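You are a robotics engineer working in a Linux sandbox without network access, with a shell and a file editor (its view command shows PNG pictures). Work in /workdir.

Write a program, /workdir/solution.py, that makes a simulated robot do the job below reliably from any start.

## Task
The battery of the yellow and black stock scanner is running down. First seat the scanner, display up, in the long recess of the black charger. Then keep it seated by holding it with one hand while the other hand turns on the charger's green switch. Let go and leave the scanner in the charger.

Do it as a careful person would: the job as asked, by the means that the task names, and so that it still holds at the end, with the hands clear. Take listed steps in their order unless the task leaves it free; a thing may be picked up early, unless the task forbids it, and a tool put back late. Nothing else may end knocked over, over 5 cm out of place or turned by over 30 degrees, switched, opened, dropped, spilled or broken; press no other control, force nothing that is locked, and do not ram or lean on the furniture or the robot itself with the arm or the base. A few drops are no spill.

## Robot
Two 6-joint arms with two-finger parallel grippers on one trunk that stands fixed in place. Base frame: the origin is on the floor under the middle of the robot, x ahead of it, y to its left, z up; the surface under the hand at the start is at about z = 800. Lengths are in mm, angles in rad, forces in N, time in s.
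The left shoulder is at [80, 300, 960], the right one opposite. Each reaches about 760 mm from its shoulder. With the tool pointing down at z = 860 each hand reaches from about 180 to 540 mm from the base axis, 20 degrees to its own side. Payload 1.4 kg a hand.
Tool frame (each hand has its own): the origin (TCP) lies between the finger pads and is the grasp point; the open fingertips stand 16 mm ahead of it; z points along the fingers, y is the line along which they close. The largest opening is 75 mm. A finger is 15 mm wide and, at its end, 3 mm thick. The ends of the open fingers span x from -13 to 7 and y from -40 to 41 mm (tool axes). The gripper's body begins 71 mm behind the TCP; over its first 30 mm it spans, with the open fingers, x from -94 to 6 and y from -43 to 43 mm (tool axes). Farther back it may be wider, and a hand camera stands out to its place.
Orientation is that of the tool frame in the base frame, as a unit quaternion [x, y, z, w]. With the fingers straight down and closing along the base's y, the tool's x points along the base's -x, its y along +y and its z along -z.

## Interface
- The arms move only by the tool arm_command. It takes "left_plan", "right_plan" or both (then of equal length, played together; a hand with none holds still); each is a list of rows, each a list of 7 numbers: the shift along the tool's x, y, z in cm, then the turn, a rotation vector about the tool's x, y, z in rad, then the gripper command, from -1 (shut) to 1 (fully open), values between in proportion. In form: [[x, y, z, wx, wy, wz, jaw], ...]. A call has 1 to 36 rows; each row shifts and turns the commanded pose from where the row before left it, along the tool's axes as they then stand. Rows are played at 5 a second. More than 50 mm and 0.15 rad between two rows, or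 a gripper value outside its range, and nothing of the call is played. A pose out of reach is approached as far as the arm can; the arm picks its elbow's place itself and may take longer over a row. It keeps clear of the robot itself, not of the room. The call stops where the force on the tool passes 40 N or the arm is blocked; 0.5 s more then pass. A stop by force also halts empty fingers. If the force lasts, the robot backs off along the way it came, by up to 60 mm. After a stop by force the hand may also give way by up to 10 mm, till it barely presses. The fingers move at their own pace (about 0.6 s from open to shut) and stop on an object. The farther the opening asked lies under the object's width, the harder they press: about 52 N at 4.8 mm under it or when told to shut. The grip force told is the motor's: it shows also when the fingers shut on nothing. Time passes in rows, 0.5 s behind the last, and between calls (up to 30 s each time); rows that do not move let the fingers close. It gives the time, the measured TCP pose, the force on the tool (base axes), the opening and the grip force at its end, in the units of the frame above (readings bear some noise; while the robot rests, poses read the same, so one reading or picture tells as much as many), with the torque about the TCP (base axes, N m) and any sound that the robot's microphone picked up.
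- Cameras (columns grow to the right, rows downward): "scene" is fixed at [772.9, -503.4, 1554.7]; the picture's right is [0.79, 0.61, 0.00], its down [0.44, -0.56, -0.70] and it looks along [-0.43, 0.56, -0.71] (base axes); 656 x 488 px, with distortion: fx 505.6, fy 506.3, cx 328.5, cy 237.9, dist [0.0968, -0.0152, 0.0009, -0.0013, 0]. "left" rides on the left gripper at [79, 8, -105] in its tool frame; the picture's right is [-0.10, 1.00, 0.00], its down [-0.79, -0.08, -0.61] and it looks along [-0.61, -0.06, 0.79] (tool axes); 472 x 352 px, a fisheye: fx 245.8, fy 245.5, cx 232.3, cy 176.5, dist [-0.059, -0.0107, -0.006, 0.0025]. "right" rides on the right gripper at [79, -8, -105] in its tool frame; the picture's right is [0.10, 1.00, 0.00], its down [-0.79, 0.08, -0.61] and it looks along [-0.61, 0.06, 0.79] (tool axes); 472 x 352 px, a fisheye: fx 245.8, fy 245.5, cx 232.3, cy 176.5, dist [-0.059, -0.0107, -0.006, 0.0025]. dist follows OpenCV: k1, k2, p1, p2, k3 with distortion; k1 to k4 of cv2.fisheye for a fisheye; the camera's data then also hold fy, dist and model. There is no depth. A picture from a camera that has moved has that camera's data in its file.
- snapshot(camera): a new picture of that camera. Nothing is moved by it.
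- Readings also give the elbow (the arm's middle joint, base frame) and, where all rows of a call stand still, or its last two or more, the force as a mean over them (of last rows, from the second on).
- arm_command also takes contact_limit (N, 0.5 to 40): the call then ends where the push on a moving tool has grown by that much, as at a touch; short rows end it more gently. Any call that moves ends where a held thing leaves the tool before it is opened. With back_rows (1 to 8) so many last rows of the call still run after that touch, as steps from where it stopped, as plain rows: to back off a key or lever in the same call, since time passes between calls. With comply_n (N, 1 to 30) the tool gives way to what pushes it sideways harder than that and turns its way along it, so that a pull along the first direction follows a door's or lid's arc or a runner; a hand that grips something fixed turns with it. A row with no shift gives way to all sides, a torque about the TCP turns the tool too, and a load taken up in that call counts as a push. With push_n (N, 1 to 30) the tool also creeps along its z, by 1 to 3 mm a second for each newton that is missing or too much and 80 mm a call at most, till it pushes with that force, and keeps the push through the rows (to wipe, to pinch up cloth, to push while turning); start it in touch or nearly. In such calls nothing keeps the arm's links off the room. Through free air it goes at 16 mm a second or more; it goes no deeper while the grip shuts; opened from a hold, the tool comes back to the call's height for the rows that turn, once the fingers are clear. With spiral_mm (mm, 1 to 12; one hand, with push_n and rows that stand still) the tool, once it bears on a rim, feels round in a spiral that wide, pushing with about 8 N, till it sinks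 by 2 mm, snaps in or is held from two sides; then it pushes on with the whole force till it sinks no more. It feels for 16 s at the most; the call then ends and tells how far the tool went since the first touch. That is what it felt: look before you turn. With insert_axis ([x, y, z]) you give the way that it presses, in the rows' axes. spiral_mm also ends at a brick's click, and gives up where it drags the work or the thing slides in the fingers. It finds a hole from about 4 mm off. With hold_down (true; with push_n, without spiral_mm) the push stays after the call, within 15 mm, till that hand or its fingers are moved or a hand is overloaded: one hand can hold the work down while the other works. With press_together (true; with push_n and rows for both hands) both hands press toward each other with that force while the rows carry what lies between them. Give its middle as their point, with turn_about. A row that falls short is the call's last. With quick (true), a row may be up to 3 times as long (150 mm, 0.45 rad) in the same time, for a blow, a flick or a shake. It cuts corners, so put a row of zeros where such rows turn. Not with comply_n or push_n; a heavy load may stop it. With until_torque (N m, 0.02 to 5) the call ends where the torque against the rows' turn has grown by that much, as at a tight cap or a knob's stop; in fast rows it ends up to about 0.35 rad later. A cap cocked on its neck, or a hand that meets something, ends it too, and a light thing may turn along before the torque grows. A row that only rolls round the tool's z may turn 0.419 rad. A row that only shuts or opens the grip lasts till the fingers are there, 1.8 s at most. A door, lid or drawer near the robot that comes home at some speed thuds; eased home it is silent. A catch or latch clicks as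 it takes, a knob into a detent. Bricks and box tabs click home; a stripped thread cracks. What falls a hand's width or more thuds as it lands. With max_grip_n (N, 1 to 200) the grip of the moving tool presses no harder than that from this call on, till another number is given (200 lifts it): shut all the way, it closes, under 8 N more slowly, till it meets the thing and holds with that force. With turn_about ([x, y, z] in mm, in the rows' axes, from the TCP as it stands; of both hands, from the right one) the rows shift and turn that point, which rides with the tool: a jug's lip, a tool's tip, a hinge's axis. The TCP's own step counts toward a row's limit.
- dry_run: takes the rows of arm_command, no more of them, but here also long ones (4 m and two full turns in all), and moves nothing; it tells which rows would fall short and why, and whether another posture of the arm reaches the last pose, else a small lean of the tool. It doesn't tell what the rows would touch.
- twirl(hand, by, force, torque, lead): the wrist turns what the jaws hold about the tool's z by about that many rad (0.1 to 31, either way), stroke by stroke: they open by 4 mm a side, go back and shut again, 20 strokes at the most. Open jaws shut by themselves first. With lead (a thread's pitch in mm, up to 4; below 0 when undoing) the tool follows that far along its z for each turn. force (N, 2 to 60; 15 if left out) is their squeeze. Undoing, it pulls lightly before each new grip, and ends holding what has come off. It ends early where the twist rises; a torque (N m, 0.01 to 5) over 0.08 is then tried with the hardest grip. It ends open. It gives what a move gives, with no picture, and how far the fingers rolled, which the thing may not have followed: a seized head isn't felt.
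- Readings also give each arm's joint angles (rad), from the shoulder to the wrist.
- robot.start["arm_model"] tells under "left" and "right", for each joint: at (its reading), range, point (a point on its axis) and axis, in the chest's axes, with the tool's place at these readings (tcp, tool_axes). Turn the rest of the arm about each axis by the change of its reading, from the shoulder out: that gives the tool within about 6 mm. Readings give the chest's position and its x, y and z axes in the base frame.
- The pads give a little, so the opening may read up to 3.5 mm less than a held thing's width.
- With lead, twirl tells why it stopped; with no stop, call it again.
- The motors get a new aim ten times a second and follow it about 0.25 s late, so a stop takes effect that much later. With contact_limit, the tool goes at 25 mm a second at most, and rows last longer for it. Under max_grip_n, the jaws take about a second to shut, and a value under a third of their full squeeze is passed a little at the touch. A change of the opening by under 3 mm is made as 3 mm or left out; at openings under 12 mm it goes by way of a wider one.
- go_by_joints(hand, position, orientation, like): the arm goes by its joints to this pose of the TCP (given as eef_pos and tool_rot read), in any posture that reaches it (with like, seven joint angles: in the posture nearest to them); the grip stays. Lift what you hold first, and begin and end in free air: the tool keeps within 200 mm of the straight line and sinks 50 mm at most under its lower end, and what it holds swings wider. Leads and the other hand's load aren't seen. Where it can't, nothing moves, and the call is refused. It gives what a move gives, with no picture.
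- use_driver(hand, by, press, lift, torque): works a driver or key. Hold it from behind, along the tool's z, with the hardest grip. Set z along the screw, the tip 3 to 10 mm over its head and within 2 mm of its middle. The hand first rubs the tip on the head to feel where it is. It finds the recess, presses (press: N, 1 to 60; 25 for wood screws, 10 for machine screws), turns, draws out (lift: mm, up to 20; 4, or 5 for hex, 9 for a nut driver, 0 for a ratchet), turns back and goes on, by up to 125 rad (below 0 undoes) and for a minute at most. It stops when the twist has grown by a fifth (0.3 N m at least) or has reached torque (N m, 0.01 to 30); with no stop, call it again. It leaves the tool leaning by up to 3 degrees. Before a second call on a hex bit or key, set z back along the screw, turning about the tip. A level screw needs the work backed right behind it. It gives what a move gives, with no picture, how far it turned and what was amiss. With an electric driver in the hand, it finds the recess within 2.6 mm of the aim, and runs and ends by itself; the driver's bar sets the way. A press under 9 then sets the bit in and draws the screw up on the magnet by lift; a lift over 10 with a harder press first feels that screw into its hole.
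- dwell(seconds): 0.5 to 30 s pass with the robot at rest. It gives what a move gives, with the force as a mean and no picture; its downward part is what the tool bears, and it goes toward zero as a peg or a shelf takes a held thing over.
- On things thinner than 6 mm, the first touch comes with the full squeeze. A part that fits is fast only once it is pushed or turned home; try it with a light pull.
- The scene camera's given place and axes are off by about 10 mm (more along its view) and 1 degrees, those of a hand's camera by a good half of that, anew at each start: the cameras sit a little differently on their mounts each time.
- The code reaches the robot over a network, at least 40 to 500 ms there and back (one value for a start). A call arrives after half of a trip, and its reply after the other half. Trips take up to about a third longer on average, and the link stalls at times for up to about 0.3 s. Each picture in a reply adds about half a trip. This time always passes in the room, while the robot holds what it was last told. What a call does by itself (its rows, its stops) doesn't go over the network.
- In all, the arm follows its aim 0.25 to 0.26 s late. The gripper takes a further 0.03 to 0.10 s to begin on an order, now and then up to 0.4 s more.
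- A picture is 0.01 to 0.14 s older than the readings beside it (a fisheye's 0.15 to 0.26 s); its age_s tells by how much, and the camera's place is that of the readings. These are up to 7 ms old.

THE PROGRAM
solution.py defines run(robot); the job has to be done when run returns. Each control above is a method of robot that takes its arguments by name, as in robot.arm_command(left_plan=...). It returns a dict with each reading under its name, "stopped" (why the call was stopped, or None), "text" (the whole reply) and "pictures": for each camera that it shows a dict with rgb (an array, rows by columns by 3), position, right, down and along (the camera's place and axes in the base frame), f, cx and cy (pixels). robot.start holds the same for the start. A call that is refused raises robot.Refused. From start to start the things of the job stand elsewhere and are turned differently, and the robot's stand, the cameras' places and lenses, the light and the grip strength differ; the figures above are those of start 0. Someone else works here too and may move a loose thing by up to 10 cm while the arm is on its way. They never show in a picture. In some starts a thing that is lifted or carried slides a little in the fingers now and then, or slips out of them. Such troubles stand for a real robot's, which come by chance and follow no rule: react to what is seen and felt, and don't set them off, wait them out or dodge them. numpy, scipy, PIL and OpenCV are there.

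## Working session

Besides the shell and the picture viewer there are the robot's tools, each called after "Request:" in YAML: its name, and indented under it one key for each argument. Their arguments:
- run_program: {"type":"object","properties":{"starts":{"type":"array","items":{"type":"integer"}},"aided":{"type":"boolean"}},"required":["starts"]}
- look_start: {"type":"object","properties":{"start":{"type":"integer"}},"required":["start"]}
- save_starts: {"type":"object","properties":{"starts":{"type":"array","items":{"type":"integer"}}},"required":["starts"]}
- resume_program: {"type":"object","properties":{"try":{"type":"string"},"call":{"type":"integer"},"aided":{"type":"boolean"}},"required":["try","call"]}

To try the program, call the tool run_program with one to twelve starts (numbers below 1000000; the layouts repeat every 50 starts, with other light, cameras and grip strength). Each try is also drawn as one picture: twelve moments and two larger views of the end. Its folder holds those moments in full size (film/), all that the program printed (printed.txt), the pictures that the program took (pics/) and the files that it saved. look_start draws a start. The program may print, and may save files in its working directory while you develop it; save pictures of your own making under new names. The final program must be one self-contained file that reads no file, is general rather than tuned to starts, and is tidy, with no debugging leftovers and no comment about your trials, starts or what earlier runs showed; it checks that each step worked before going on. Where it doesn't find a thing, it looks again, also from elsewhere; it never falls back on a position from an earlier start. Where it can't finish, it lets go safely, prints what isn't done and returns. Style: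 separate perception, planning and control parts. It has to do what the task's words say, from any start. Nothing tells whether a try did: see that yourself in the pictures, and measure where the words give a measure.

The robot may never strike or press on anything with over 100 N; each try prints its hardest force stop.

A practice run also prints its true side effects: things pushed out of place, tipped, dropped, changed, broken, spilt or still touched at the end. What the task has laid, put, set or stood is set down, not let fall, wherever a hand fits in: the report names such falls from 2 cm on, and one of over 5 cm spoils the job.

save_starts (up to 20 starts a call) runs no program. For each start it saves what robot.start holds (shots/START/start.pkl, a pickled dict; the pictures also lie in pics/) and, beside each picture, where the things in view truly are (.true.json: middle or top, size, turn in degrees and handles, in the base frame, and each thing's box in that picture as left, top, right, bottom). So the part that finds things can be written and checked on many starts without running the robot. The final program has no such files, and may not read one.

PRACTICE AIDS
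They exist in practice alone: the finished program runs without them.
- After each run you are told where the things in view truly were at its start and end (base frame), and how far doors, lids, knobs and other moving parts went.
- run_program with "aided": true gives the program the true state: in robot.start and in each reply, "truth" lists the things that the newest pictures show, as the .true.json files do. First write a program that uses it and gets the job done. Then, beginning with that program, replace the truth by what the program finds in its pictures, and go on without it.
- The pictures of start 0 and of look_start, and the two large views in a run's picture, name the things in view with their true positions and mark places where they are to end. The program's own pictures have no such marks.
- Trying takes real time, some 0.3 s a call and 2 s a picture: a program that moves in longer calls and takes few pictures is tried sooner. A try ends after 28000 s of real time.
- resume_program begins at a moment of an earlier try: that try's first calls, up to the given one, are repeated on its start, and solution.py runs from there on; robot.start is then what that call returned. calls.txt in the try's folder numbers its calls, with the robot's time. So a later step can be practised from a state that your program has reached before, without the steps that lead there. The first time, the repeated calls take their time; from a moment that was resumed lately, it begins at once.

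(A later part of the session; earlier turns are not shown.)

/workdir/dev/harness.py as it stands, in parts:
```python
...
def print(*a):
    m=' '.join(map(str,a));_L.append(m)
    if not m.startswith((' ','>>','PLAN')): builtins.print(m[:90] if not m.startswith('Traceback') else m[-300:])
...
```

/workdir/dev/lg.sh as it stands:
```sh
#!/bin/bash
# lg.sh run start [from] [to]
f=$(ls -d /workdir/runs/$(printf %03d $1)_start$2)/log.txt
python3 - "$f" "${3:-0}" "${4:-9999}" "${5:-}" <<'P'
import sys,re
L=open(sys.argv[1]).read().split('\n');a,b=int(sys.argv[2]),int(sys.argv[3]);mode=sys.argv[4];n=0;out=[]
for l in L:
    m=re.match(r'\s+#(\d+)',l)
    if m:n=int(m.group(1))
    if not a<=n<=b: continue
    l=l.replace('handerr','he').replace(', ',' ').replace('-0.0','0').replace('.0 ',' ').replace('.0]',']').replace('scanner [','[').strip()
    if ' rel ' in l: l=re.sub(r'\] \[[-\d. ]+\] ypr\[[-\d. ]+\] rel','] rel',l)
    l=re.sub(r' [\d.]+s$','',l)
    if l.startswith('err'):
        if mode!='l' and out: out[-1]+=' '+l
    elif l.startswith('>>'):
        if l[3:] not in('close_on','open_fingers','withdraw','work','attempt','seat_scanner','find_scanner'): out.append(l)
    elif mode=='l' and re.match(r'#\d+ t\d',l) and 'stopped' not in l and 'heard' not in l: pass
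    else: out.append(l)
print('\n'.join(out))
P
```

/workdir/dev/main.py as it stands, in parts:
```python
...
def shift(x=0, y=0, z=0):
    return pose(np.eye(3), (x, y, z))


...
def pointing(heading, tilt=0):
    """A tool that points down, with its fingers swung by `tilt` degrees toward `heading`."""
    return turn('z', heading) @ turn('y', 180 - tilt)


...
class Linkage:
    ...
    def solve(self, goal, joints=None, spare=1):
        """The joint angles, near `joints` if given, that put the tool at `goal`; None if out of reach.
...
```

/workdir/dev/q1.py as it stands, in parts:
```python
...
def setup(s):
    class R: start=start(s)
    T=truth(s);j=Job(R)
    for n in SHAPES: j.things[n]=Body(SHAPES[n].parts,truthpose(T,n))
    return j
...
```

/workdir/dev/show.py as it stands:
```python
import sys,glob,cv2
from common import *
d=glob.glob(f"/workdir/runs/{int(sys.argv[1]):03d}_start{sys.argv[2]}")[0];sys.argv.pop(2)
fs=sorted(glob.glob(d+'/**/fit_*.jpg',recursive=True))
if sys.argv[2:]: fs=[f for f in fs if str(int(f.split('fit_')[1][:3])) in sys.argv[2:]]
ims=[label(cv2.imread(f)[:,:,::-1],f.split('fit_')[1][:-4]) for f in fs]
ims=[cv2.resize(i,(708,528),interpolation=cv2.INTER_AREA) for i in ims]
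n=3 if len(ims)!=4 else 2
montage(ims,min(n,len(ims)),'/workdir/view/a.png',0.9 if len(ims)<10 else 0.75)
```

```bash
cd /workdir/dev; ./lg.sh 14 73 | grep -n "TROUBLE" ; ./lg.sh 14 73 | grep -B16 -A8 "TROUBLE" | cut -c1-185; echo; ./lg.sh 14 68 | grep -B3 -A1 "TROUBLE\|PLAN" | cut -c1-185
```

```text
25:TROUBLE ('the fingers did not close on the scanner',)
#7 t17 right 22r  pos[564 -153.1 966.7] F[1.2 -0.3 1.1] op75 g0.1 q3 0.766 err [0 0.3 -1.1 -0.1 0.3 -0.2]
#8 look left [106/0.91 84/0.85 87/0.99] rel [-97.4 205.2 0] ypr[107 0 0] ERR [0.6 0.2 0] tilt0 he[-0.8 -1 4.3 1.6 -0.9 1.3]
PLAN grip [-34 0 22] ypr[0 18 0] open 64 place [370 120 800] ypr[0 0 0]
>> grasp
#9 t21 left 3r  pos[328.6 155.2 1027.4] F[-1.4 2.6 -1.6] op64 g0 q3 1.702
#10 t27 left 27r  pos[598.6 190 889.7] F[-6.4 0.3 -0.2] op64 g0.1 q3 0.536 err [-0.7 -0.2 -1.8 0.2 -0.2 -0.2]
#11 look left [3/1.00 7/0.78 211/0.89] rel [-99.1 203 0] ypr[107.5 0 0] ERR [-1.1 -2 0] tilt0 he[-3.2 3.3 -1.6 1.9 -0.2 0.6]
#12 t30 left 5r  pos[601.1 185.2 888.4] F[6.5 -0.1 0.1] op64 g0.1 q3 0.599 err [1.7 1.9 -0.3 -0.1 0.3 0.2]
#13 look left [9/1.00 5/0.83 200/0.83] rel [-98.3 202.8 0] ypr[107.5 0 0] ERR [-0.3 -2.2 0] tilt0 he[-2.3 5.8 -2.4 2.1 -0.1 1.1]
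#14 t32 left 7r  pos[598.7 175.9 859] F[7.6 0.4 0.1] op64 g0.1 q3 0.757 err [-1.3 -0.7 -1.4 -0.1 0.2 0.2]
#15 look left [7/1.00 0/0.00 181/0.84] rel [-98 203.1 0] ypr[107.6 0 0] ERR [0 -1.9 0] tilt0 he[-2.4 6.5 -2.1 1.6 -0.6 0.9]
#16 t35 left 8r  pos[600.6 169.6 824.5] F[-5.2 -0.1 1.3] op64 g0.1 q3 0.792 err [-1.4 -1.4 0.2 -0.2 0.4 -0.1]
#17 t37 left 3r  pos[602.7 171.4 820.2] F[0.8 -0.5 -0.2] op64 g0.2 q3 0.81 err [0.6 0.4 -4.1 0.1 -0.2 0.2]
#18 t38 left 3r  pos[600.7 171 820.5] F[-4.9 0.3 0] op64 g0.1 q3 0.806 err [-1.3 0 -3.8 -0.1 0.4 0.1]
#19 t39 left 3r  pos[601.4 171.2 825.9] F[-3.2 0.5 -0.8] op64 g0 q3 0.787 err [-0.7 0.2 1.6 0.1 0.2 -0.2]
#20 t40 left 3r  pos[601.6 170.9 825.9] F[3.9 0 0.3] op56.2 g56.4 q3 0.791
TROUBLE ('the fingers did not close on the scanner',)
>> let_go
#21 t42 left 3r  pos[601.6 171.4 825.6] F[0.4 0.3 -0.4] op69.2 g0 q3 0.791
#22 t45 left 12r  pos[598.3 182.4 897.8] F[0.4 -1.7 1.3] op69.2 g0 q3 0.524 err [0.1 0 -2.6 -0.3 0.1 0.2]
>> watch
#23 look left [20/0.69 4/0.36 195/0.86] rel [-97.1 203.7 0] ypr[107.1 0 0] ERR [0.9 -1.3 0] tilt0 he[-1.5 4.3 -1.5 1.9 -0.4 0.3]
PLAN grip [-34 0 22] ypr[180 -35 0] open 64 place [370 70 800] ypr[45 0 0]
>> grasp
#24 t49 left 3r  pos[597.7 181.9 898.7] F[-5.1 0.2 -0.2] op64.2 g0.1 q3 0.496

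>> watch
#7 t18 right 22r  pos[526.4 -264.7 964.7] F[-6.9 0.4 -2] op74.9 g0 q3 1.077 err [-0.3 -0.4 -0.8 -0.1 0.2 -0.1]
#8 look left [99/0.93 113/0.77 94/0.85] rel [-155.1 242.4 0] ypr[-154 0 0] ERR [-1.1 -0.6 0] tilt0 he[-5.7 0.2 -7.3 -0.1 4 1.1]
PLAN grip [-62 0 22] ypr[180 -18 0] open 64 place [410.5 -55 800] ypr[25.3 0 0]
>> grasp
--
#27 t64 left 3r  pos[359.4 -84.3 822.6] F[1.1 -1.5 2.5] op48.6 g0.1 q3 1.091
#28 t67 left 12r  pos[360 -84.6 898.4] F[-4.1 4.1 -1.4] op49 g0 q3 0.84 err [0.6 -0.3 0.8 0 0 0]
#29 look left [0/0.00 0/0.00 143/0.93] rel [-222.8 49.9 0] ypr[24.8 0 0] ERR [-8.8 -8.1 0] tilt0 he[-4.6 -2.3 -3.9 -1.2 2.6 1.2]
PLAN grip [-45 0 21] ypr[0 -53 0] open 64 place []
>> grasp
--
#57 look right [125/0.77 1/0.50 62/0.84] rel [-47.6 2.5 32.6] ypr[-1.1 5 0.2] ERR [1 1.4 -0.4] tilt6 he[-3.9 -3 -7 0 4.2 0.6]
#58 t122 left 13r  pos[506.8 -112.4 944.1] F[1.6 -0.9 -2.4] op48.6 g0 q3 0.995 err [0.1 1.3 -2.6 0.2 -0.1 -0.3]
#59 look left [99/0.66 0/0.00 48/0.54] [97/0.65 0/0.00 49/0.55] rel [-48 0.8 33.4] ypr[-0.6 5.5 0.4] ERR [0.7 -0.4 0.3] tilt6 he[-0.8 12.2 -17 0.5 4.6 -0.1]
PLAN grip [-45 0 21] ypr[0 -62 0] open 64 place []
>> grasp
--
#88 look right [121/0.77 9/0.75 35/0.81] rel [-2.2 4.5 23.8] ypr[-1.6 -2.4 -1.7] ERR [1.1 2.1 -1.2] tilt0 he[-4.1 -2.7 -6.6 -0.1 4.1 0.5]
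#89 t166 left 13r  pos[547.4 -110.9 936.7] F[4.3 -4.5 -0.6] op48.6 g0 q3 1.031 err [0.4 0.9 -1.6 0.3 0 0]
#90 look left [132/0.66 0/0.00 52/0.55] [132/0.66 0/0.00 46/0.49] [145/0.61 0/0.00 5/0.08] [85/0.79 0/0.00 33/0.23] rel [1.7 3.3 24.9] ypr[-1.2 -0.9 0] ERR [5.4 0.3 -0.1] tilt0 he[0.5 1
TROUBLE ('the hand finds no way to the scanner',)
>> let_go
--
>> watch
#92 t181 right 5r  pos[555.5 -262.1 966.6] F[-6.4 0.1 -3.4] op74.9 g0 q3 0.864 err [-0.1 -1 -1.1 -0.3 -0.1 -0.4]
#93 look left [135/0.69 0/0.00 50/0.54] [137/0.70 0/0.00 48/0.52] [147/0.62 0/0.00 9/0.14] [88/0.80 0/0.00 40/0.29] rel [1 2.5 24.8] ypr[-0.3 -0.9 -0.2] ERR [4.7 -0.4 -0.2] tilt0 he[0.5
TROUBLE ('the hand finds no way to the scanner',)
>> let_go
#94 t196 left 3r  pos[544.9 -109.6 937.3] F[-2.2 3 -1.8] op74.5 g0.1 q3 1.037
>> watch
#95 look left [136/0.70 0/0.00 49/0.54] [136/0.70 0/0.00 49/0.54] [147/0.62 0/0.00 8/0.12] [103/0.64 0/0.00 41/0.31] rel [0.9 2.2 25] ypr[0 -0.8 -0.2] ERR [4.7 -0.8 0] tilt0 he[0.9 13.1
PLAN grip [-45 0 21] ypr[0 -62 0] open 47 place []
>> grasp
```

```bash
cd /workdir/dev; ./lg.sh 14 68 85 135 | cut -c1-175
```

```text
#85 look right [118/0.74 9/0.75 34/0.83] rel [-4.4 2.9 24.9] ypr[-1.3 -0.7 -0.1] ERR [-0.7 -0.1 -0.1] tilt0 he[-4.4 -2.6 -6.5 -0.2 4.1 0.5]
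#86 t160 left 5r  pos[579.6 -111.9 864.5] F[1.7 -0.7 -2.9] op35.6 g58.2 q3 0.955 err [0.5 0.6 1.5 0.1 -0.4 0]
#87 t162 left 3r  pos[580.3 -112.6 864.4] F[5.2 -6 -0.6] op48.6 g0.1 q3 0.96
#88 look right [121/0.77 9/0.75 35/0.81] rel [-2.2 4.5 23.8] ypr[-1.6 -2.4 -1.7] ERR [1.1 2.1 -1.2] tilt0 he[-4.1 -2.7 -6.6 -0.1 4.1 0.5]
#89 t166 left 13r  pos[547.4 -110.9 936.7] F[4.3 -4.5 -0.6] op48.6 g0 q3 1.031 err [0.4 0.9 -1.6 0.3 0 0]
#90 look left [132/0.66 0/0.00 52/0.55] [132/0.66 0/0.00 46/0.49] [145/0.61 0/0.00 5/0.08] [85/0.79 0/0.00 33/0.23] rel [1.7 3.3 24.9] ypr[-1.2 -0.9 0] ERR [5.4 0.3 -0.1] tilt
TROUBLE ('the hand finds no way to the scanner',)
>> let_go
#91 t180 left 3r  pos[546.6 -111.1 938.3] F[5 -5.5 -0.6] op61.6 g0.1 q3 1.035
>> watch
#92 t181 right 5r  pos[555.5 -262.1 966.6] F[-6.4 0.1 -3.4] op74.9 g0 q3 0.864 err [-0.1 -1 -1.1 -0.3 -0.1 -0.4]
#93 look left [135/0.69 0/0.00 50/0.54] [137/0.70 0/0.00 48/0.52] [147/0.62 0/0.00 9/0.14] [88/0.80 0/0.00 40/0.29] rel [1 2.5 24.8] ypr[-0.3 -0.9 -0.2] ERR [4.7 -0.4 -0.2] ti
TROUBLE ('the hand finds no way to the scanner',)
>> let_go
#94 t196 left 3r  pos[544.9 -109.6 937.3] F[-2.2 3 -1.8] op74.5 g0.1 q3 1.037
>> watch
#95 look left [136/0.70 0/0.00 49/0.54] [136/0.70 0/0.00 49/0.54] [147/0.62 0/0.00 8/0.12] [103/0.64 0/0.00 41/0.31] rel [0.9 2.2 25] ypr[0 -0.8 -0.2] ERR [4.7 -0.8 0] tilt0 h
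PLAN grip [-45 0 21] ypr[0 -62 0] open 47 place []
>> grasp
#96 t200 left 3r  pos[545.7 -110.4 938.7] F[3 -4.4 -0.6] op46.4 g0 q3 1.035
#97 t202 left 3r  pos[551.7 -112.3 927.5] F[-5.7 5.5 1.3] op46.4 g0.1 q3 1.038 err [-1.7 -1 -0.7 0.2 -0.1 -0.1]
#98 look left [141/0.72 0/0.00 48/0.49] [141/0.70 0/0.00 49/0.55] [141/0.56 0/0.00 6/0.10] rel [-2.1 2.4 26] ypr[0.2 0.6 -0.2] ERR [2.1 -0.5 1] tilt0 he[1.1 10 -17 0.5 4 -0.8]
#99 t205 left 4r  pos[554.2 -108.5 928.5] F[-5.5 5 -1] op46.4 g0 q3 1.004 err [1 0.4 -0.9 -0.1 -0.4 0]
#100 look left [140/0.67 0/0.00 47/0.50] [140/0.67 0/0.00 51/0.54] [154/0.62 0/0.00 9/0.14] rel [0.1 3.3 25.1] ypr[-0.8 -0.3 -0.3] ERR [4 0.4 0.1] tilt0 he[0.6 10.4 -16.7 0.3 
#101 t209 left 7r  pos[568.4 -106.2 895.4] F[0.5 -2 1.8] op46.4 g0 q3 1.025 err [0.5 1.3 -3.6 0.4 0.5 0]
#102 t210 left 4r  pos[568.2 -106.8 897] F[3 -3.1 -1.5] op46.4 g0 q3 1.025 err [0.3 0.7 -2 0.2 0.2 0.1]
#103 look left [140/0.59 0/0.00 75/0.73] rel [-1.7 1.1 26.8] ypr[-1.1 -1.1 -0.2] ERR [2 -1.8 1.8] tilt0 he[1.3 10.7 -18.2 0.9 3.9 -1.5]
#104 t214 left 9r  pos[584.1 -109.8 867.6] F[3.8 -4.4 1.1] op46.4 g0.1 q3 0.963 err [3 -0.3 1.9 -0.4 -0.4 0.3]
#105 t215 left 3r  pos[582.8 -111.3 867.2] F[4.2 -4 -0.2] op46.4 g0 q3 0.962 err [1.8 -1.8 1.5 -0.3 -0.3 0]
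#106 t216 left 3r  pos[579.9 -108.3 862.8] F[-0.3 2.1 -2] op46.4 g0 q3 0.979 err [-1.1 1.2 -2.7 0.5 0.5 -0.1]
#107 t217 left 3r  pos[581 -109.1 864.8] F[2.9 -2.6 -2.4] op46.4 g0.1 q3 0.977 err [0 0.4 -0.8 0.1 0 -0.1]
#108 t219 left 3r  pos[581.2 -109.5 865.6] F[1 0.4 -0.6] op35.6 g57.9 q3 0.983
#109 t220 left 3r  pos[580.7 -110.3 865.8] F[0 0.9 -1.3] op35.6 g58 q3 0.983 err [-0.5 -0.8 0.2 0.1 0 -0.1]
#110 t221 left 3r  pos[581.2 -110.9 868.2] F[3.3 -3.1 -1.7] op48.6 g0.2 q3 0.984
#111 look right [133/0.84 7/0.64 52/0.88] rel [-3.3 3.6 24.5] ypr[-1.8 -0.8 0.1] ERR [0.4 0.5 -0.5] tilt0 he[-4 -3.8 -8 0 4.2 0.5]
#112 t223 left 3r  pos[581.1 -110.6 868.5] F[0.6 -0.8 0.4] op35.6 g58.1 q3 0.984
#113 t225 left 4r  pos[580.2 -111.1 867.1] F[-0.5 2.5 -0.2] op35.6 g58.3 q3 0.993 err [-0.9 -0.5 -1.4 -0.2 0.1 -0.1]
>> switch_on
#114 look left charger [122/0.40 0/0.00] NOT FOUND
#115 look right [137/0.87 7/0.64 53/0.90] rel [-2.8 5.1 24] ypr[-1.9 -1.1 0.4] ERR [0.9 2 -1] tilt0 he[-4.2 -3.9 -7.8 0 4.2 0.5]
>> push_lever
#116 t228 right 3r  pos[554.7 -260.6 965.9] F[-4.8 0.5 -2.1] op0 g44.6 q3 0.846
#117 t235 right 31r  pos[527.7 -183.2 882.9] F[4.5 -2 -0.7] op0 g45.2 q3 1.878 err [-0.9 0 -0.3 0 0 0]
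#118 look right charger [122/0.60 0/0.00] [635.8 -103.7 800] ypr[0.3 0 0] he[1.3 -5.7 -12.3 0.6 4.4 0]
#119 t237 right 6r  pos[533.5 -163.3 869.7] F[-0.4 -1.1 1.6] op0 g43.9 q3 1.871 err [1 -0.5 0.9 0.1 0 0]
#120 look right charger [136/0.66 0/0.00] [635.8 -103.7 800] ypr[0.3 0 0] he[1.4 -5.9 -12.1 0.6 4.4 0]
#121 t239 right 4r  pos[540.4 -157.7 862.6] F[-5.4 -1 0.3] op0 g44.9 q3 1.84 err [-0.9 0 -0.9 0 0 0.1]
#122 look right charger [132/0.68 0/0.00] [635.8 -103.7 800] ypr[0.3 0 0] he[0.8 -6 -12.1 0.3 3.8 0]
#123 t241 right 3r  pos[542.8 -157.4 863.3] F[-4 0.5 1.2] op0 g44.1 q3 1.826 err [0.9 0 0 0.1 -0.4 0]
#124 t243 right 7r  pos[548.4 -157.6 863.9] F[-7.7 -1 3.2] op0 g45.1 q3 1.752 err [-6.5 -0.3 0.4 0.2 1.9 0.1]
#125 t246 right 7r  pos[557 -157.3 867.2] F[-9.2 -2.2 5.4] op0 g44.1 q3 1.723 err [-3.1 0 3.4 0.5 0.6 0.5]
#126 t248 right 7r  pos[568.6 -156.8 858.6] F[-8.6 -0.3 3.3] op0 g44.4 q3 1.674  {'heard': 'click'} err [-0.3 0.4 -5.7 -0.4 0.7 -0.4]
#127 t249 right 4r  pos[564.7 -159.8 857.3] F[4.4 0.6 -2.3] op0 g43.9 q3 1.679 err [-2 -0.7 -3.7 -0.2 0.9 0.1]
#128 t252 right 11r  pos[544 -186.4 888.8] F[4.3 -0.2 -1.1] op0 g44.6 q3 1.763 err [0.9 0 2.1 -0.1 -0.5 -0.4]
>> watch
#129 t259 right 32r  pos[550.3 -257.4 971.1] F[-2.2 1 -3.3] op0 g44.6 q3 0.853 err [-0.1 0.9 -0.7 0.3 0.2 0]
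>> read_lever
#130 look right charger [130/0.60 0/0.00] [635.8 -103.7 800] ypr[0.3 0 0] he[-4 -4.7 -9.1 0.5 4.2 0.5]
>> let_go
#131 t261 left 4r  pos[581 -110.8 868.4] F[4.5 -4.6 -0.7] op35.6 g57.9 q3 0.99 err [0.8 0.2 1.2 0 -0.3 0]
#132 t263 left 3r  pos[580.9 -110.9 868.4] F[5.2 -5.1 -1.4] op48.6 g0.2 q3 0.99
#133 t266 left 13r  pos[547.4 -108.9 940.1] F[3.2 -3.3 -0.9] op48.6 g0.1 q3 1.066 err [0.3 1 -2.2 0.4 0.1 0.2]
#134 t272 left 25r  pos[322.5 120.8 1026.3] F[1.3 -3.6 0.6] op48.6 g0.2 q3 1.976 err [-0.4 -1.1 1 -0.1 -0.6 0.2]
#135 look right [141/0.85 39/0.85 68/0.91] rel [-3.1 4.5 24.2] ypr[-0.9 -0.5 0.4] ERR [0.7 1.4 -0.8] tilt0 he[-3.9 -3.8 -8.5 0 4.1 0.7]
Done: the scanner is seated and the charger is on.
```

```bash
cd /workdir/dev; ./lg.sh 14 68 40 86 | cut -c1-175; python3 show.py 14 68 59 78 84 88 90 114
```

```text
#40 t95 left 9r  pos[372.1 -78.3 852.7] F[1.5 -0.8 -3.9] op35.6 g58 q3 1.309 err [-0.3 1.1 -1.5 0 -0.2 0]
#41 look left charger [87/0.88 91/0.75] [635.8 -103.7 800] ypr[0.3 0 0] he[-5.6 12.3 -10.2 -0.3 4.8 1.3]
#42 look right [209/0.85 26/0.84 66/0.87] rel [-215.4 59.2 22.2] ypr[25.3 0 -0.2] ERR [-0.5 1.3 -0.8] tilt0 he[-2.9 -2.4 -6.8 -0.4 4.1 0.8]
>> insert
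>> hover
#43 t99 left 12r  pos[370.4 -119.1 879.6] F[1.7 -5.3 -3] op35.6 g58.1 q3 1.581 err [-0.2 -1.8 2.8 -0.2 -0.3 0]
#44 look left charger [51/0.93 27/0.87] [635.8 -103.7 800] ypr[0.3 0 0] he[-2.9 13.1 -15.2 -0.1 5 0.5]
#45 look right [204/0.84 25/0.83 86/0.97] rel [-212.2 -3.9 44.7] ypr[-0.6 -0.1 -0.2] ERR [-0.2 -0.8 -0.3] tilt0 he[-3 -3.1 -6.1 -0.4 4.2 0.9]
>> hover
#46 t107 left 18r  pos[532.9 -119.5 886] F[-6.3 7.2 -1.8] op35.6 g58 q3 0.972 err [-1.9 -3.2 1.6 -0.2 -0.2 -0.4]
#47 t108 left 3r  pos[535.3 -116.8 885.7] F[-0.6 -0.9 -0.7] op35.6 g57.8 q3 0.97 err [0.4 -0.4 1.3 -0.1 -0.2 -0.1]
#48 look left charger [161/0.70 0/0.00] [635.8 -103.7 800] ypr[0.3 0 0] he[-0.5 9.7 -17.3 0.2 4.7 0]
#49 look right [127/0.75 2/0.67 71/0.90] rel [-50.8 -5.3 49.6] ypr[-1 -0.6 0.2] ERR [0 -0.4 0.6] tilt1 he[-3.7 -2.8 -6 -0.4 4.2 0.8]
#50 t111 left 3r  pos[535.4 -111.7 880.1] F[-0.8 -0.1 -0.7] op35.6 g58.4 q3 0.972 err [-0.9 0.5 -1.3 0.5 0.4 0]
#51 look left charger [149/0.69 0/0.00] [635.8 -103.7 800] ypr[0.3 0 0] he[-0.8 10.1 -16.6 0.4 4.6 0.1]
#52 look right [129/0.78 2/1.00 72/0.89] rel [-51.1 1.3 43.9] ypr[0 0.4 0.5] ERR [0.1 0.1 -0.1] tilt1 he[-3.8 -2.8 -5.7 -0.5 4.2 0.7]
>> set_down
#53 t114 left 5r  pos[537.1 -114 873] F[1.2 -1.8 0.9] op35.6 g58.1 q3 0.988 err [0.8 -1.2 1 0 -0.2 0]
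#54 t116 left 4r  pos[537.2 -113.8 872.2] F[4.7 -6.2 3] op35.6 g58.7 q3 1 err [0.9 -1 0.2 -0.4 -0.3 -0.1]
#55 t117 left 3r  pos[537.1 -113.6 872.6] F[2.1 -1.7 0.3] op35.6 g58.5 q3 1 err [-0.1 0.2 0.4 0.1 0 0]
#56 t118 left 3r  pos[537.1 -113.6 872.6] F[2.2 -2.9 0.2] op48.6 g0.1 q3 1
#57 look right [125/0.77 1/0.50 62/0.84] rel [-47.6 2.5 32.6] ypr[-1.1 5 0.2] ERR [1 1.4 -0.4] tilt6 he[-3.9 -3 -7 0 4.2 0.6]
#58 t122 left 13r  pos[506.8 -112.4 944.1] F[1.6 -0.9 -2.4] op48.6 g0 q3 0.995 err [0.1 1.3 -2.6 0.2 -0.1 -0.3]
#59 look left [99/0.66 0/0.00 48/0.54] [97/0.65 0/0.00 49/0.55] rel [-48 0.8 33.4] ypr[-0.6 5.5 0.4] ERR [0.7 -0.4 0.3] tilt6 he[-0.8 12.2 -17 0.5 4.6 -0.1]
PLAN grip [-45 0 21] ypr[0 -62 0] open 64 place []
>> grasp
#60 t126 left 3r  pos[506.8 -113 946.3] F[0.6 0.9 -2.3] op63.7 g0 q3 0.99
#61 t127 left 4r  pos[510.3 -111.7 940] F[4.1 -5.6 0.6] op63.7 g0 q3 1.077 err [0.1 0.9 -0.7 0.2 0.2 -0.1]
#62 look left [93/0.62 0/0.00 54/0.61] [93/0.62 0/0.00 55/0.62] rel [-47.4 0.7 33.4] ypr[-0.3 6 0.2] ERR [1.4 -0.4 0.3] tilt6 he[-0.4 12.6 -17.1 0.4 4.4 -0.1]
#63 t129 left 3r  pos[510.2 -112.7 941.1] F[-3.9 6.5 -0.9] op63.7 g0.1 q3 1.058 err [-0.4 0.4 0 0 -0.3 -0.3]
#64 look left [90/0.65 0/0.00 55/0.58] [91/0.66 0/0.00 58/0.59] rel [-47.9 0.7 33.2] ypr[-0.1 5.8 0.7] ERR [1 -0.5 0.1] tilt6 he[-0.2 12.7 -16 0.5 4.4 0]
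#65 t133 left 7r  pos[521.3 -114.6 909.2] F[-5.1 6.3 0.7] op63.7 g0 q3 1.052 err [-0.7 -1.1 -1.9 0.1 0 0.2]
#66 look left [131/0.71 0/0.00 80/0.82] rel [-46.6 0.2 33.8] ypr[0.1 5 0] ERR [2 -0.8 0.7] tilt6 he[-0.2 10.1 -16 0.5 4.3 -0.5]
#67 t136 left 8r  pos[539.9 -111.7 872.3] F[-1.8 0.9 1.6] op63.7 g0.1 q3 1.058 err [0.1 0.1 -2.8 0.4 0.2 -0.2]
#68 t138 left 4r  pos[540.2 -112.2 874.5] F[-0.6 -0.3 -1.4] op63.7 g0.2 q3 1.052 err [0.4 -0.4 -0.6 0.3 0 0]
#69 t139 left 3r  pos[540.1 -112.3 874.6] F[0.2 0.5 0.4] op35.6 g58.1 q3 1.052
>> lift
#70 t141 left 7r  pos[540.6 -112.1 883.6] F[3 -3.6 -3.3] op35.6 g57.7 q3 1.03 err [0.5 0.2 -2.2 0.3 0 0]
#71 look left charger [160/0.68 0/0.00] [635.8 -103.7 800] ypr[0.3 0 0] he[0.2 10.8 -19.1 0.5 4.9 0.4]
#72 look right [127/0.76 0/0.00 63/0.82] rel [-48.5 1.2 40.5] ypr[0.5 6 1] ERR [0.4 -0.1 0.4] tilt6 he[-4.6 -3 -6.7 -0.2 4.1 0.6]
>> insert
>> hover
#73 t144 left 7r  pos[587.7 -112.9 885.3] F[-3.3 3.6 -1] op35.6 g57.6 q3 0.906 err [0.5 -0.3 0 0 -0.4 0.1]
#74 look left charger [175/0.61 0/0.00] [635.8 -103.7 800] ypr[0.3 0 0] he[3.1 10.2 -19.9 0.1 4.8 -2.9]
#75 look right [137/0.77 9/0.90 38/0.84] rel [1 -4.7 47.1] ypr[-2.4 -1.9 -0.8] ERR [-0.6 -1.5 1.1] tilt1 he[-4.8 -3.2 -6.4 -0.2 3.9 0.5]
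#76 t148 left 4r  pos[588 -109.8 886.6] F[-7.4 6.6 -2] op35.6 g58.3 q3 0.803 err [0.7 0.4 2.1 -0.1 -0.5 -0.1]
#77 look left charger [183/0.64 0/0.00] [635.8 -103.7 800] ypr[0.3 0 0] he[2.2 11.3 -18.8 0.4 4.8 -1.9]
#78 look right [132/0.73 9/0.90 38/0.81] rel [1.2 2.4 47.6] ypr[1 -0.1 0.2] ERR [-0.8 -0.6 0.6] tilt1 he[-4.6 -2.5 -6.9 -0.2 4 0.5]
>> set_down
#79 t151 left 8r  pos[590.5 -114.3 874.4] F[2.8 -0.9 0.6] op35.6 g57.9 q3 0.84 err [3.7 -2.8 10.1 -1.1 -1.3 0.8]
#80 t153 left 8r  pos[591.7 -114.2 870.1] F[4 -5.9 1.4] op35.6 g57.9 q3 0.869 err [4.9 -2.7 5.8 -0.9 -2.1 0.3]
>> press_home
#81 look left charger [155/0.42 0/0.00] NOT FOUND
#82 look right [121/0.71 8/0.80 41/0.89] rel [7.7 -0.4 34.1] ypr[0.8 -2.5 -1.1] ERR [0.9 1 -1] tilt2 he[-4.4 -2.2 -6.7 -0.2 4 0.5]
#83 t157 left 7r  pos[579.1 -112.5 863] F[7.2 -7.1 -0.2] op35.6 g57.8 q3 0.951 err [-1.4 0.7 -3.1 0.3 0.9 -0.7]
#84 look left charger [139/0.48 0/0.00] NOT FOUND
#85 look right [118/0.74 9/0.75 34/0.83] rel [-4.4 2.9 24.9] ypr[-1.3 -0.7 -0.1] ERR [-0.7 -0.1 -0.1] tilt0 he[-4.4 -2.6 -6.5 -0.2 4.1 0.5]
#86 t160 left 5r  pos[579.6 -111.9 864.5] F[1.7 -0.7 -2.9] op35.6 g58.2 q3 0.955 err [0.5 0.6 1.5 0.1 -0.4 0]
```

View /workdir/view/a.png

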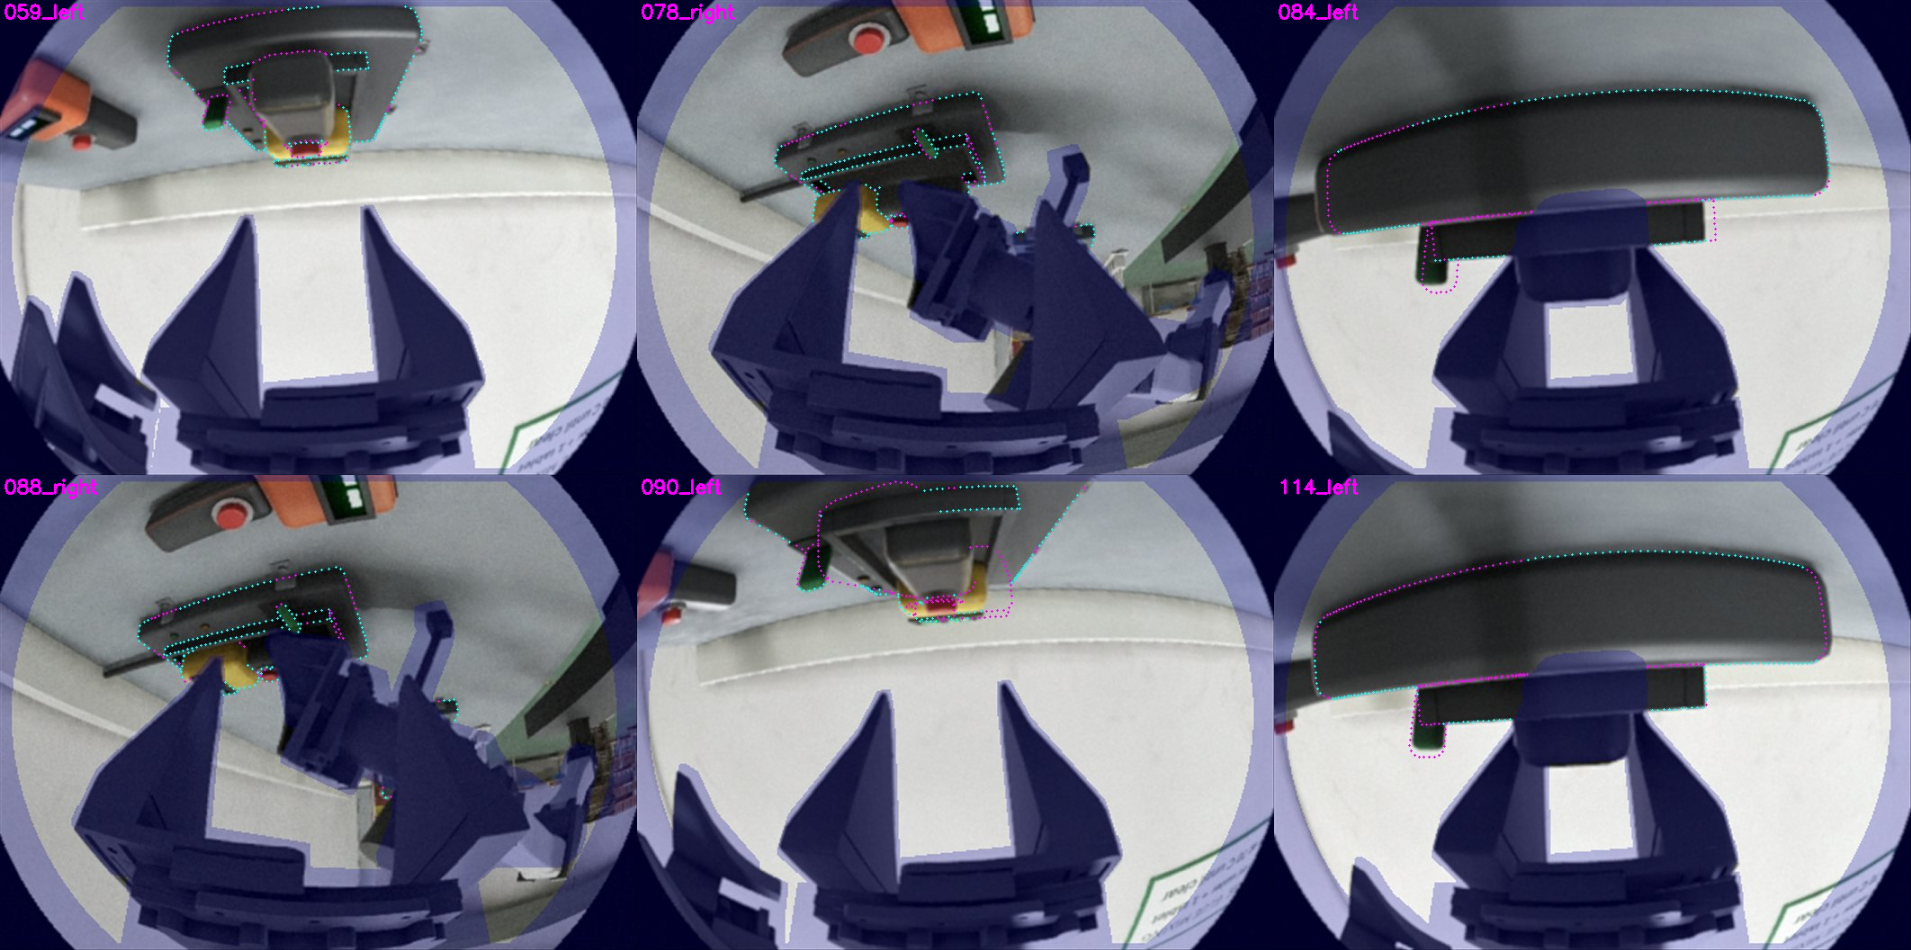

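```bash
cd /workdir/dev; ./lg.sh 14 66 0 999 l | grep -v "left charger" | grep -v "^>>" | cut -c1-150 | sed -e 's/ he\[.*//' | head -75
```

```text
#3 look scene charger [227/0.82] [644 -122.8 800] ypr[-0.4 0 0]
#6 look left gauge [100/0.94 125/0.79] rel [-193.5 380.6 0] ypr[0 0 0]
#8 look left [101/0.94 127/0.80 99/0.97] rel [-110.7 192.4 0] ypr[-99.3 0 0] ERR [0.3 0.4 0] tilt0
PLAN grip [-34 0 23.4] ypr[0 0 7] open 64 place [370 70 800] ypr[0 0 0]
#12 look left [80/0.89 38/0.83 181/0.85] rel [-110.4 191.9 0] ypr[-99.8 0 0] ERR [0.6 -0.1 0] tilt0
#14 look left [87/0.89 39/0.75 183/0.83] rel [-110.2 191.8 0] ypr[-99.8 0 0] ERR [0.8 -0.2 0] tilt0
#16 look left [57/0.80 43/0.91 192/0.82] rel [-111.2 191 0] ypr[-99.5 0 0] ERR [-0.2 -1 0] tilt0
#24 look right [197/0.75 15/0.94 32/0.82] rel [-103.7 186.5 24.2] ypr[-100.3 -1.3 7.5] ERR [1.1 -3.7 0] tilt6
#25 t55 left 36r  pos[488 108.9 858.2] F[0.7 0 -0.3] op0 g40.8 q3 1.094 stopped in row 13 (left hand): the held thing left the tool; the commanded pos
TROUBLE ('the left hand was stopped: stopped in row 13 (left hand): the held thing left the tool; the commanded pose is now the measured one',)
#29 look left [107/0.93 4/0.57 168/0.91] rel [-126.5 185.2 0] ypr[-82.3 0 0] ERR [-0.5 -1.8 0] tilt0
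PLAN grip [48 0 22] ypr[0 -35 0] open 75 place [413.3 -102.5 800] ypr[-0.6 0 0]
#32 look left [163/0.89 0/0.00 194/0.91] rel [-126.1 185.2 0] ypr[-82.5 0 0] ERR [-0.1 -1.8 0] tilt0
#34 look left [156/0.86 0/0.00 201/0.92] rel [-125.3 185.3 0] ypr[-82.8 0 0] ERR [0.7 -1.7 0] tilt0
#36 look left [142/0.86 0/0.00 191/0.77] rel [-125.6 185.1 0] ypr[-82.6 0 0] ERR [0.4 -1.9 0] tilt0
#43 look right [197/0.75 11/0.79 16/0.89] NOT FOUND
#44 look left [113/0.88 0/0.00 131/0.48] NOT FOUND
#45 look scene [117/0.75 30/0.91 35/0.69] rel [-124.6 187.8 24] ypr[-83.3 1 -0.5] ERR [1.6 1.5 -1] tilt0
#47 t95 left 15r  pos[468.6 -23.5 862.3] F[-0.7 -0.9 -0.1] op0 g41.4 q3 1.449 stopped in row 5 (left hand): the held thing left the tool; the commande
TROUBLE ('the left hand was stopped: stopped in row 5 (left hand): the held thing left the tool; the commanded pose is now the measured one',)
#51 look left [143/0.82 53/0.91 118/0.91] rel [-218 103.6 0] ypr[1.2 0 0] ERR [1 -1.4 0] tilt0
PLAN grip [-45 0 21] ypr[0 -53 0] open 64 place []
#54 look left [112/0.88 90/0.76 108/0.71] rel [-217.5 103.8 0] ypr[1.1 0 0] ERR [1.5 -1.2 0] tilt0
#56 look left [111/0.87 91/0.78 101/0.67] rel [-217.6 104.4 0] ypr[1 0 0] ERR [1.4 -0.6 0] tilt0
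#58 look left [81/0.82 85/0.75 109/0.63] [82/0.83 86/0.76 109/0.63] rel [-218 104.3 0] ypr[1.1 0 0] ERR [1 -0.7 0] tilt0
#63 look right [200/0.77 13/0.87 60/0.85] rel [-217.8 103.8 26] ypr[1 0.2 -0.6] ERR [0.3 0 0] tilt0
#66 look right [196/0.75 17/0.94 93/0.98] rel [-210.3 3.3 44.6] ypr[0.1 -0.1 0.6] ERR [-0.4 0.1 -0.4] tilt1
#69 look right [131/0.73 3/0.75 81/0.89] rel [-52.8 -5.5 49.1] ypr[-0.3 -0.1 0.1] ERR [0.2 0.5 0.1] tilt0
#72 look right [129/0.73 1/0.50 78/0.87] rel [-50.1 0.6 39.9] ypr[-0.2 0.4 0.1] ERR [1 0.6 -0.1] tilt0
#77 look right [128/0.74 0/0.00 72/0.90] rel [-49.5 4.6 32.3] ypr[-1.6 5 -0.3] ERR [1 1.6 -0.8] tilt6
#79 look left [88/0.70 0/0.00 65/0.66] rel [-51.5 2.4 33.7] ypr[-0.2 5.2 -0.1] ERR [-0.8 -0.6 0.6] tilt6
PLAN grip [-54 0 21] ypr[0 -62 0] open 64 place []
#82 look left [104/0.75 0/0.00 56/0.56] [104/0.76 0/0.00 56/0.57] rel [-50.5 2.4 33.4] ypr[-0.3 5.6 -0.4] ERR [0.2 -0.5 0.3] tilt6
#84 look left [106/0.76 0/0.00 58/0.59] [106/0.76 0/0.00 58/0.59] rel [-49.8 2.6 33.3] ypr[-0.3 5.2 0] ERR [0.9 -0.4 0.2] tilt6
#87 look left [149/0.79 0/0.00 71/0.74] rel [-48.4 2.5 33.6] ypr[-0.4 5.1 0] ERR [2.3 -0.6 0.5] tilt6
#92 look right [128/0.71 2/0.67 83/0.93] rel [-51.2 2.7 40] ypr[-0.5 6.2 -0.1] ERR [0.8 0.7 -0.1] tilt6
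#93 t166 left 7r  pos[593.3 -106.5 898.9] F[0.8 -0.7 0.1] op0 g41.2 q3 0.831 stopped in row 5 (left hand): the held thing left the tool; the commanded
TROUBLE ('the left hand was stopped: stopped in row 5 (left hand): the held thing left the tool; the commanded pose is now the measured one',)
#97 look left [50/0.76 0/0.00 21/0.17] [49/0.58 0/0.00 35/0.40] NOT FOUND
#98 look right [143/0.56 16/0.89 7/0.08] [127/0.64 16/0.89 17/0.30] [118/0.72 16/0.89 27/0.28] [128/0.74 16/0.89 72/0.82] rel [-35.9 0.1 31.4] ypr[-3.
PLAN grip [-54 0 21] ypr[0 -62 0] open 64 place []
#101 look left [113/0.80 0/0.00 62/0.65] rel [-36.4 -1 32.5] ypr[-1.2 5.4 0.8] ERR [1.3 0.7 0.4] tilt5
#103 look left [109/0.72 0/0.00 61/0.68] rel [-36 -1.5 32.7] ypr[-1.1 5.2 0.7] ERR [1.7 0.3 0.7] tilt5
#108 look left [131/0.71 0/0.00 60/0.65] [131/0.71 0/0.00 62/0.66] rel [-34.9 -1.9 32.7] ypr[-0.5 4.5 0.1] ERR [2.5 0.1 0.7] tilt5
#113 look right [133/0.78 2/1.00 72/0.87] rel [-36 -0.4 39.9] ypr[0.2 5.4 0.6] ERR [0.7 0.4 -0.2] tilt6
#116 look right [140/0.78 7/1.00 58/0.85] rel [-1.3 0.9 45.3] ypr[-0.4 3.7 -0.3] ERR [0.9 1 0.3] tilt4
#119 look right [144/0.79 8/0.89 56/0.86] rel [4.1 4.8 46.3] ypr[0.6 -0.2 -0.3] ERR [1.1 0.8 0.3] tilt0
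#122 look right [136/0.78 8/1.00 60/0.90] rel [-1.8 -0.5 45.6] ypr[-0.9 -0.7 0.2] ERR [-0.1 -0.6 -0.4] tilt0
#126 look right [117/0.78 7/0.88 54/0.90] rel [0.3 0.6 25.1] ypr[0.7 0.4 0.4] ERR [1.5 0.5 -0.9] tilt1
#129 look right [114/0.78 7/0.88 48/0.84] rel [0.6 0.7 23.9] ypr[0.2 -0.6 0.4] ERR [1.4 0.6 -1.1] tilt0
#133 look right [119/0.76 6/0.86 50/0.85] rel [-0.8 -1.2 25.1] ypr[-0.6 -0.6 -0.1] ERR [0 -1.2 0.1] tilt0
#136 look right charger [132/0.65 0/0.00] [638.3 -104.9 800] ypr[-0.6 0 0]
#140 look right charger [119/0.77 0/0.00] [638.3 -104.9 800] ypr[-0.6 0 0]
#143 look right charger [121/0.76 0/0.00] [638.3 -104.9 800] ypr[-0.6 0 0]
#148 t244 right 7r  pos[578.8 -154.7 846.5] F[-11 -2.1 3.5] op0 g41.4 q3 1.522  {'heard': 'click'}
#152 look right charger [109/0.52 7/0.64] NOT FOUND
#153 look scene charger [77/0.51 122/0.76] NOT FOUND
#159 look right [128/0.73 74/0.81 67/0.91] rel [0.6 0.8 24.6] ypr[0.2 -0.4 0.7] ERR [0.5 0.6 -0.4] tilt0
Done: the scanner is seated and the charger is on.
```

```bash
cd /workdir/dev; cat > q7.py <<'P'
from q1 import *
np.set_printoptions(precision=2,suppress=True,linewidth=200)
for s in (0,2,3,10,7,1):
    j=setup(s);R=j.right;C=j.things['charger'].T;print('charger',C[:2,3])
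    for x,h in ((-85, 75), (-110, 68), (-130, 65), (-160, 55)):
        o=''
        for t in (36,40,44,48):
            q=R.linkage.solve(C@shift(x,-160,160)@pointing(h,t),spare=0)
            o+=' | '+('-' if q is None else str(q[2:]))
        print(x,h,o)
P
python3 q7.py
```

```text
charger [ 638. -100.]
-85 75  | [ 0.7   1.42  0.96 -1.3 ] | [ 0.77  1.37  0.89 -1.32] | [ 0.83  1.33  0.82 -1.33] | [ 0.89  1.29  0.75 -1.34]
-110 68  | [ 1.1   1.17  0.98 -1.15] | [ 1.16  1.11  0.91 -1.16] | [ 1.22  1.06  0.84 -1.17] | [ 1.28  1.01  0.77 -1.17]
-130 65  | [ 1.29  1.06  1.   -1.09] | [ 1.35  1.01  0.93 -1.1 ] | [ 1.4   0.95  0.86 -1.1 ] | [ 1.46  0.89  0.79 -1.1 ]
-160 55  | [ 1.57  0.87  1.06 -0.89] | [ 1.64  0.8   0.99 -0.89] | [ 1.7   0.72  0.93 -0.88] | [ 1.76  0.65  0.86 -0.88]
charger [638.   0.]
-85 75  | [ 0.76  1.25  1.01 -1.06] | [ 0.87  1.17  0.94 -1.06] | [ 0.97  1.08  0.87 -1.06] | [ 1.05  1.    0.8  -1.05]
-110 68  | [ 1.13  1.02  1.05 -0.9 ] | [ 1.22  0.93  0.99 -0.9 ] | [ 1.3   0.84  0.93 -0.89] | [ 1.38  0.75  0.86 -0.88]
-130 65  | [ 1.31  0.92  1.08 -0.84] | [ 1.39  0.83  1.02 -0.83] | [ 1.47  0.74  0.96 -0.82] | [ 1.55  0.65  0.89 -0.81]
-160 55  | [ 1.57  0.74  1.17 -0.63] | [ 1.66  0.64  1.12 -0.62] | [ 1.74  0.55  1.07 -0.61] | [ 1.81  0.45  1.02 -0.59]
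charger [638.  50.]
-85 75  | [ 0.68  1.23  1.04 -0.95] | [ 0.82  1.12  0.97 -0.94] | [ 0.94  1.01  0.91 -0.93] | [ 1.05  0.91  0.85 -0.92]
-110 68  | [ 1.07  0.98  1.09 -0.79] | [ 1.18  0.88  1.04 -0.78] | [ 1.28  0.78  0.98 -0.77] | [ 1.37  0.67  0.92 -0.76]
-130 65  | [ 1.26  0.88  1.12 -0.72] | [ 1.35  0.78  1.07 -0.71] | [ 1.44  0.68  1.01 -0.7 ] | [ 1.53  0.57  0.96 -0.68]
-160 55  | [ 1.52  0.71  1.23 -0.52] | [ 1.61  0.6   1.18 -0.51] | [ 1.7   0.5   1.14 -0.49] | [ 1.78  0.39  1.1  -0.48]
charger [688. -50.]
-85 75  | - | - | - | -
-110 68  | [ 0.58  1.32  1.01 -1.03] | [ 0.74  1.21  0.95 -1.03] | [ 0.86  1.11  0.88 -1.03] | [ 0.96  1.02  0.81 -1.02]
-130 65  | [ 0.93  1.13  1.03 -0.97] | [ 1.03  1.04  0.97 -0.97] | [ 1.12  0.96  0.9  -0.96] | [ 1.2   0.87  0.84 -0.95]
-160 55  | [ 1.3   0.88  1.11 -0.76] | [ 1.39  0.79  1.05 -0.76] | [ 1.47  0.69  0.99 -0.75] | [ 1.56  0.6   0.93 -0.73]
charger [688.   0.]
-85 75  | - | - | - | -
-110 68  | [ 0.56  1.27  1.05 -0.92] | [ 0.75  1.13  0.98 -0.92] | [ 0.89  1.02  0.92 -0.91] | [ 1.    0.91  0.86 -0.89]
-130 65  | [ 0.91  1.08  1.07 -0.86] | [ 1.03  0.97  1.01 -0.85] | [ 1.13  0.87  0.95 -0.84] | [ 1.23  0.77  0.89 -0.82]
-160 55  | [ 1.28  0.84  1.16 -0.65] | [ 1.38  0.73  1.1  -0.64] | [ 1.47  0.63  1.05 -0.63] | [ 1.56  0.52  1.   -0.61]
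charger [688.  50.]
-85 75  | - | - | - | -
-110 68  | [ 0.34  1.33  1.08 -0.82] | [ 0.68  1.1   1.02 -0.81] | [ 0.85  0.97  0.97 -0.8 ] | [ 0.98  0.84  0.91 -0.78]
-130 65  | [ 0.83  1.06  1.11 -0.75] | [ 0.98  0.94  1.05 -0.74] | [ 1.1   0.82  1.   -0.73] | [ 1.21  0.7   0.94 -0.71]
-160 55  | [ 1.22  0.82  1.21 -0.55] | [ 1.33  0.7   1.16 -0.54] | [ 1.43  0.59  1.12 -0.53] | [ 1.53  0.47  1.08 -0.51]
```

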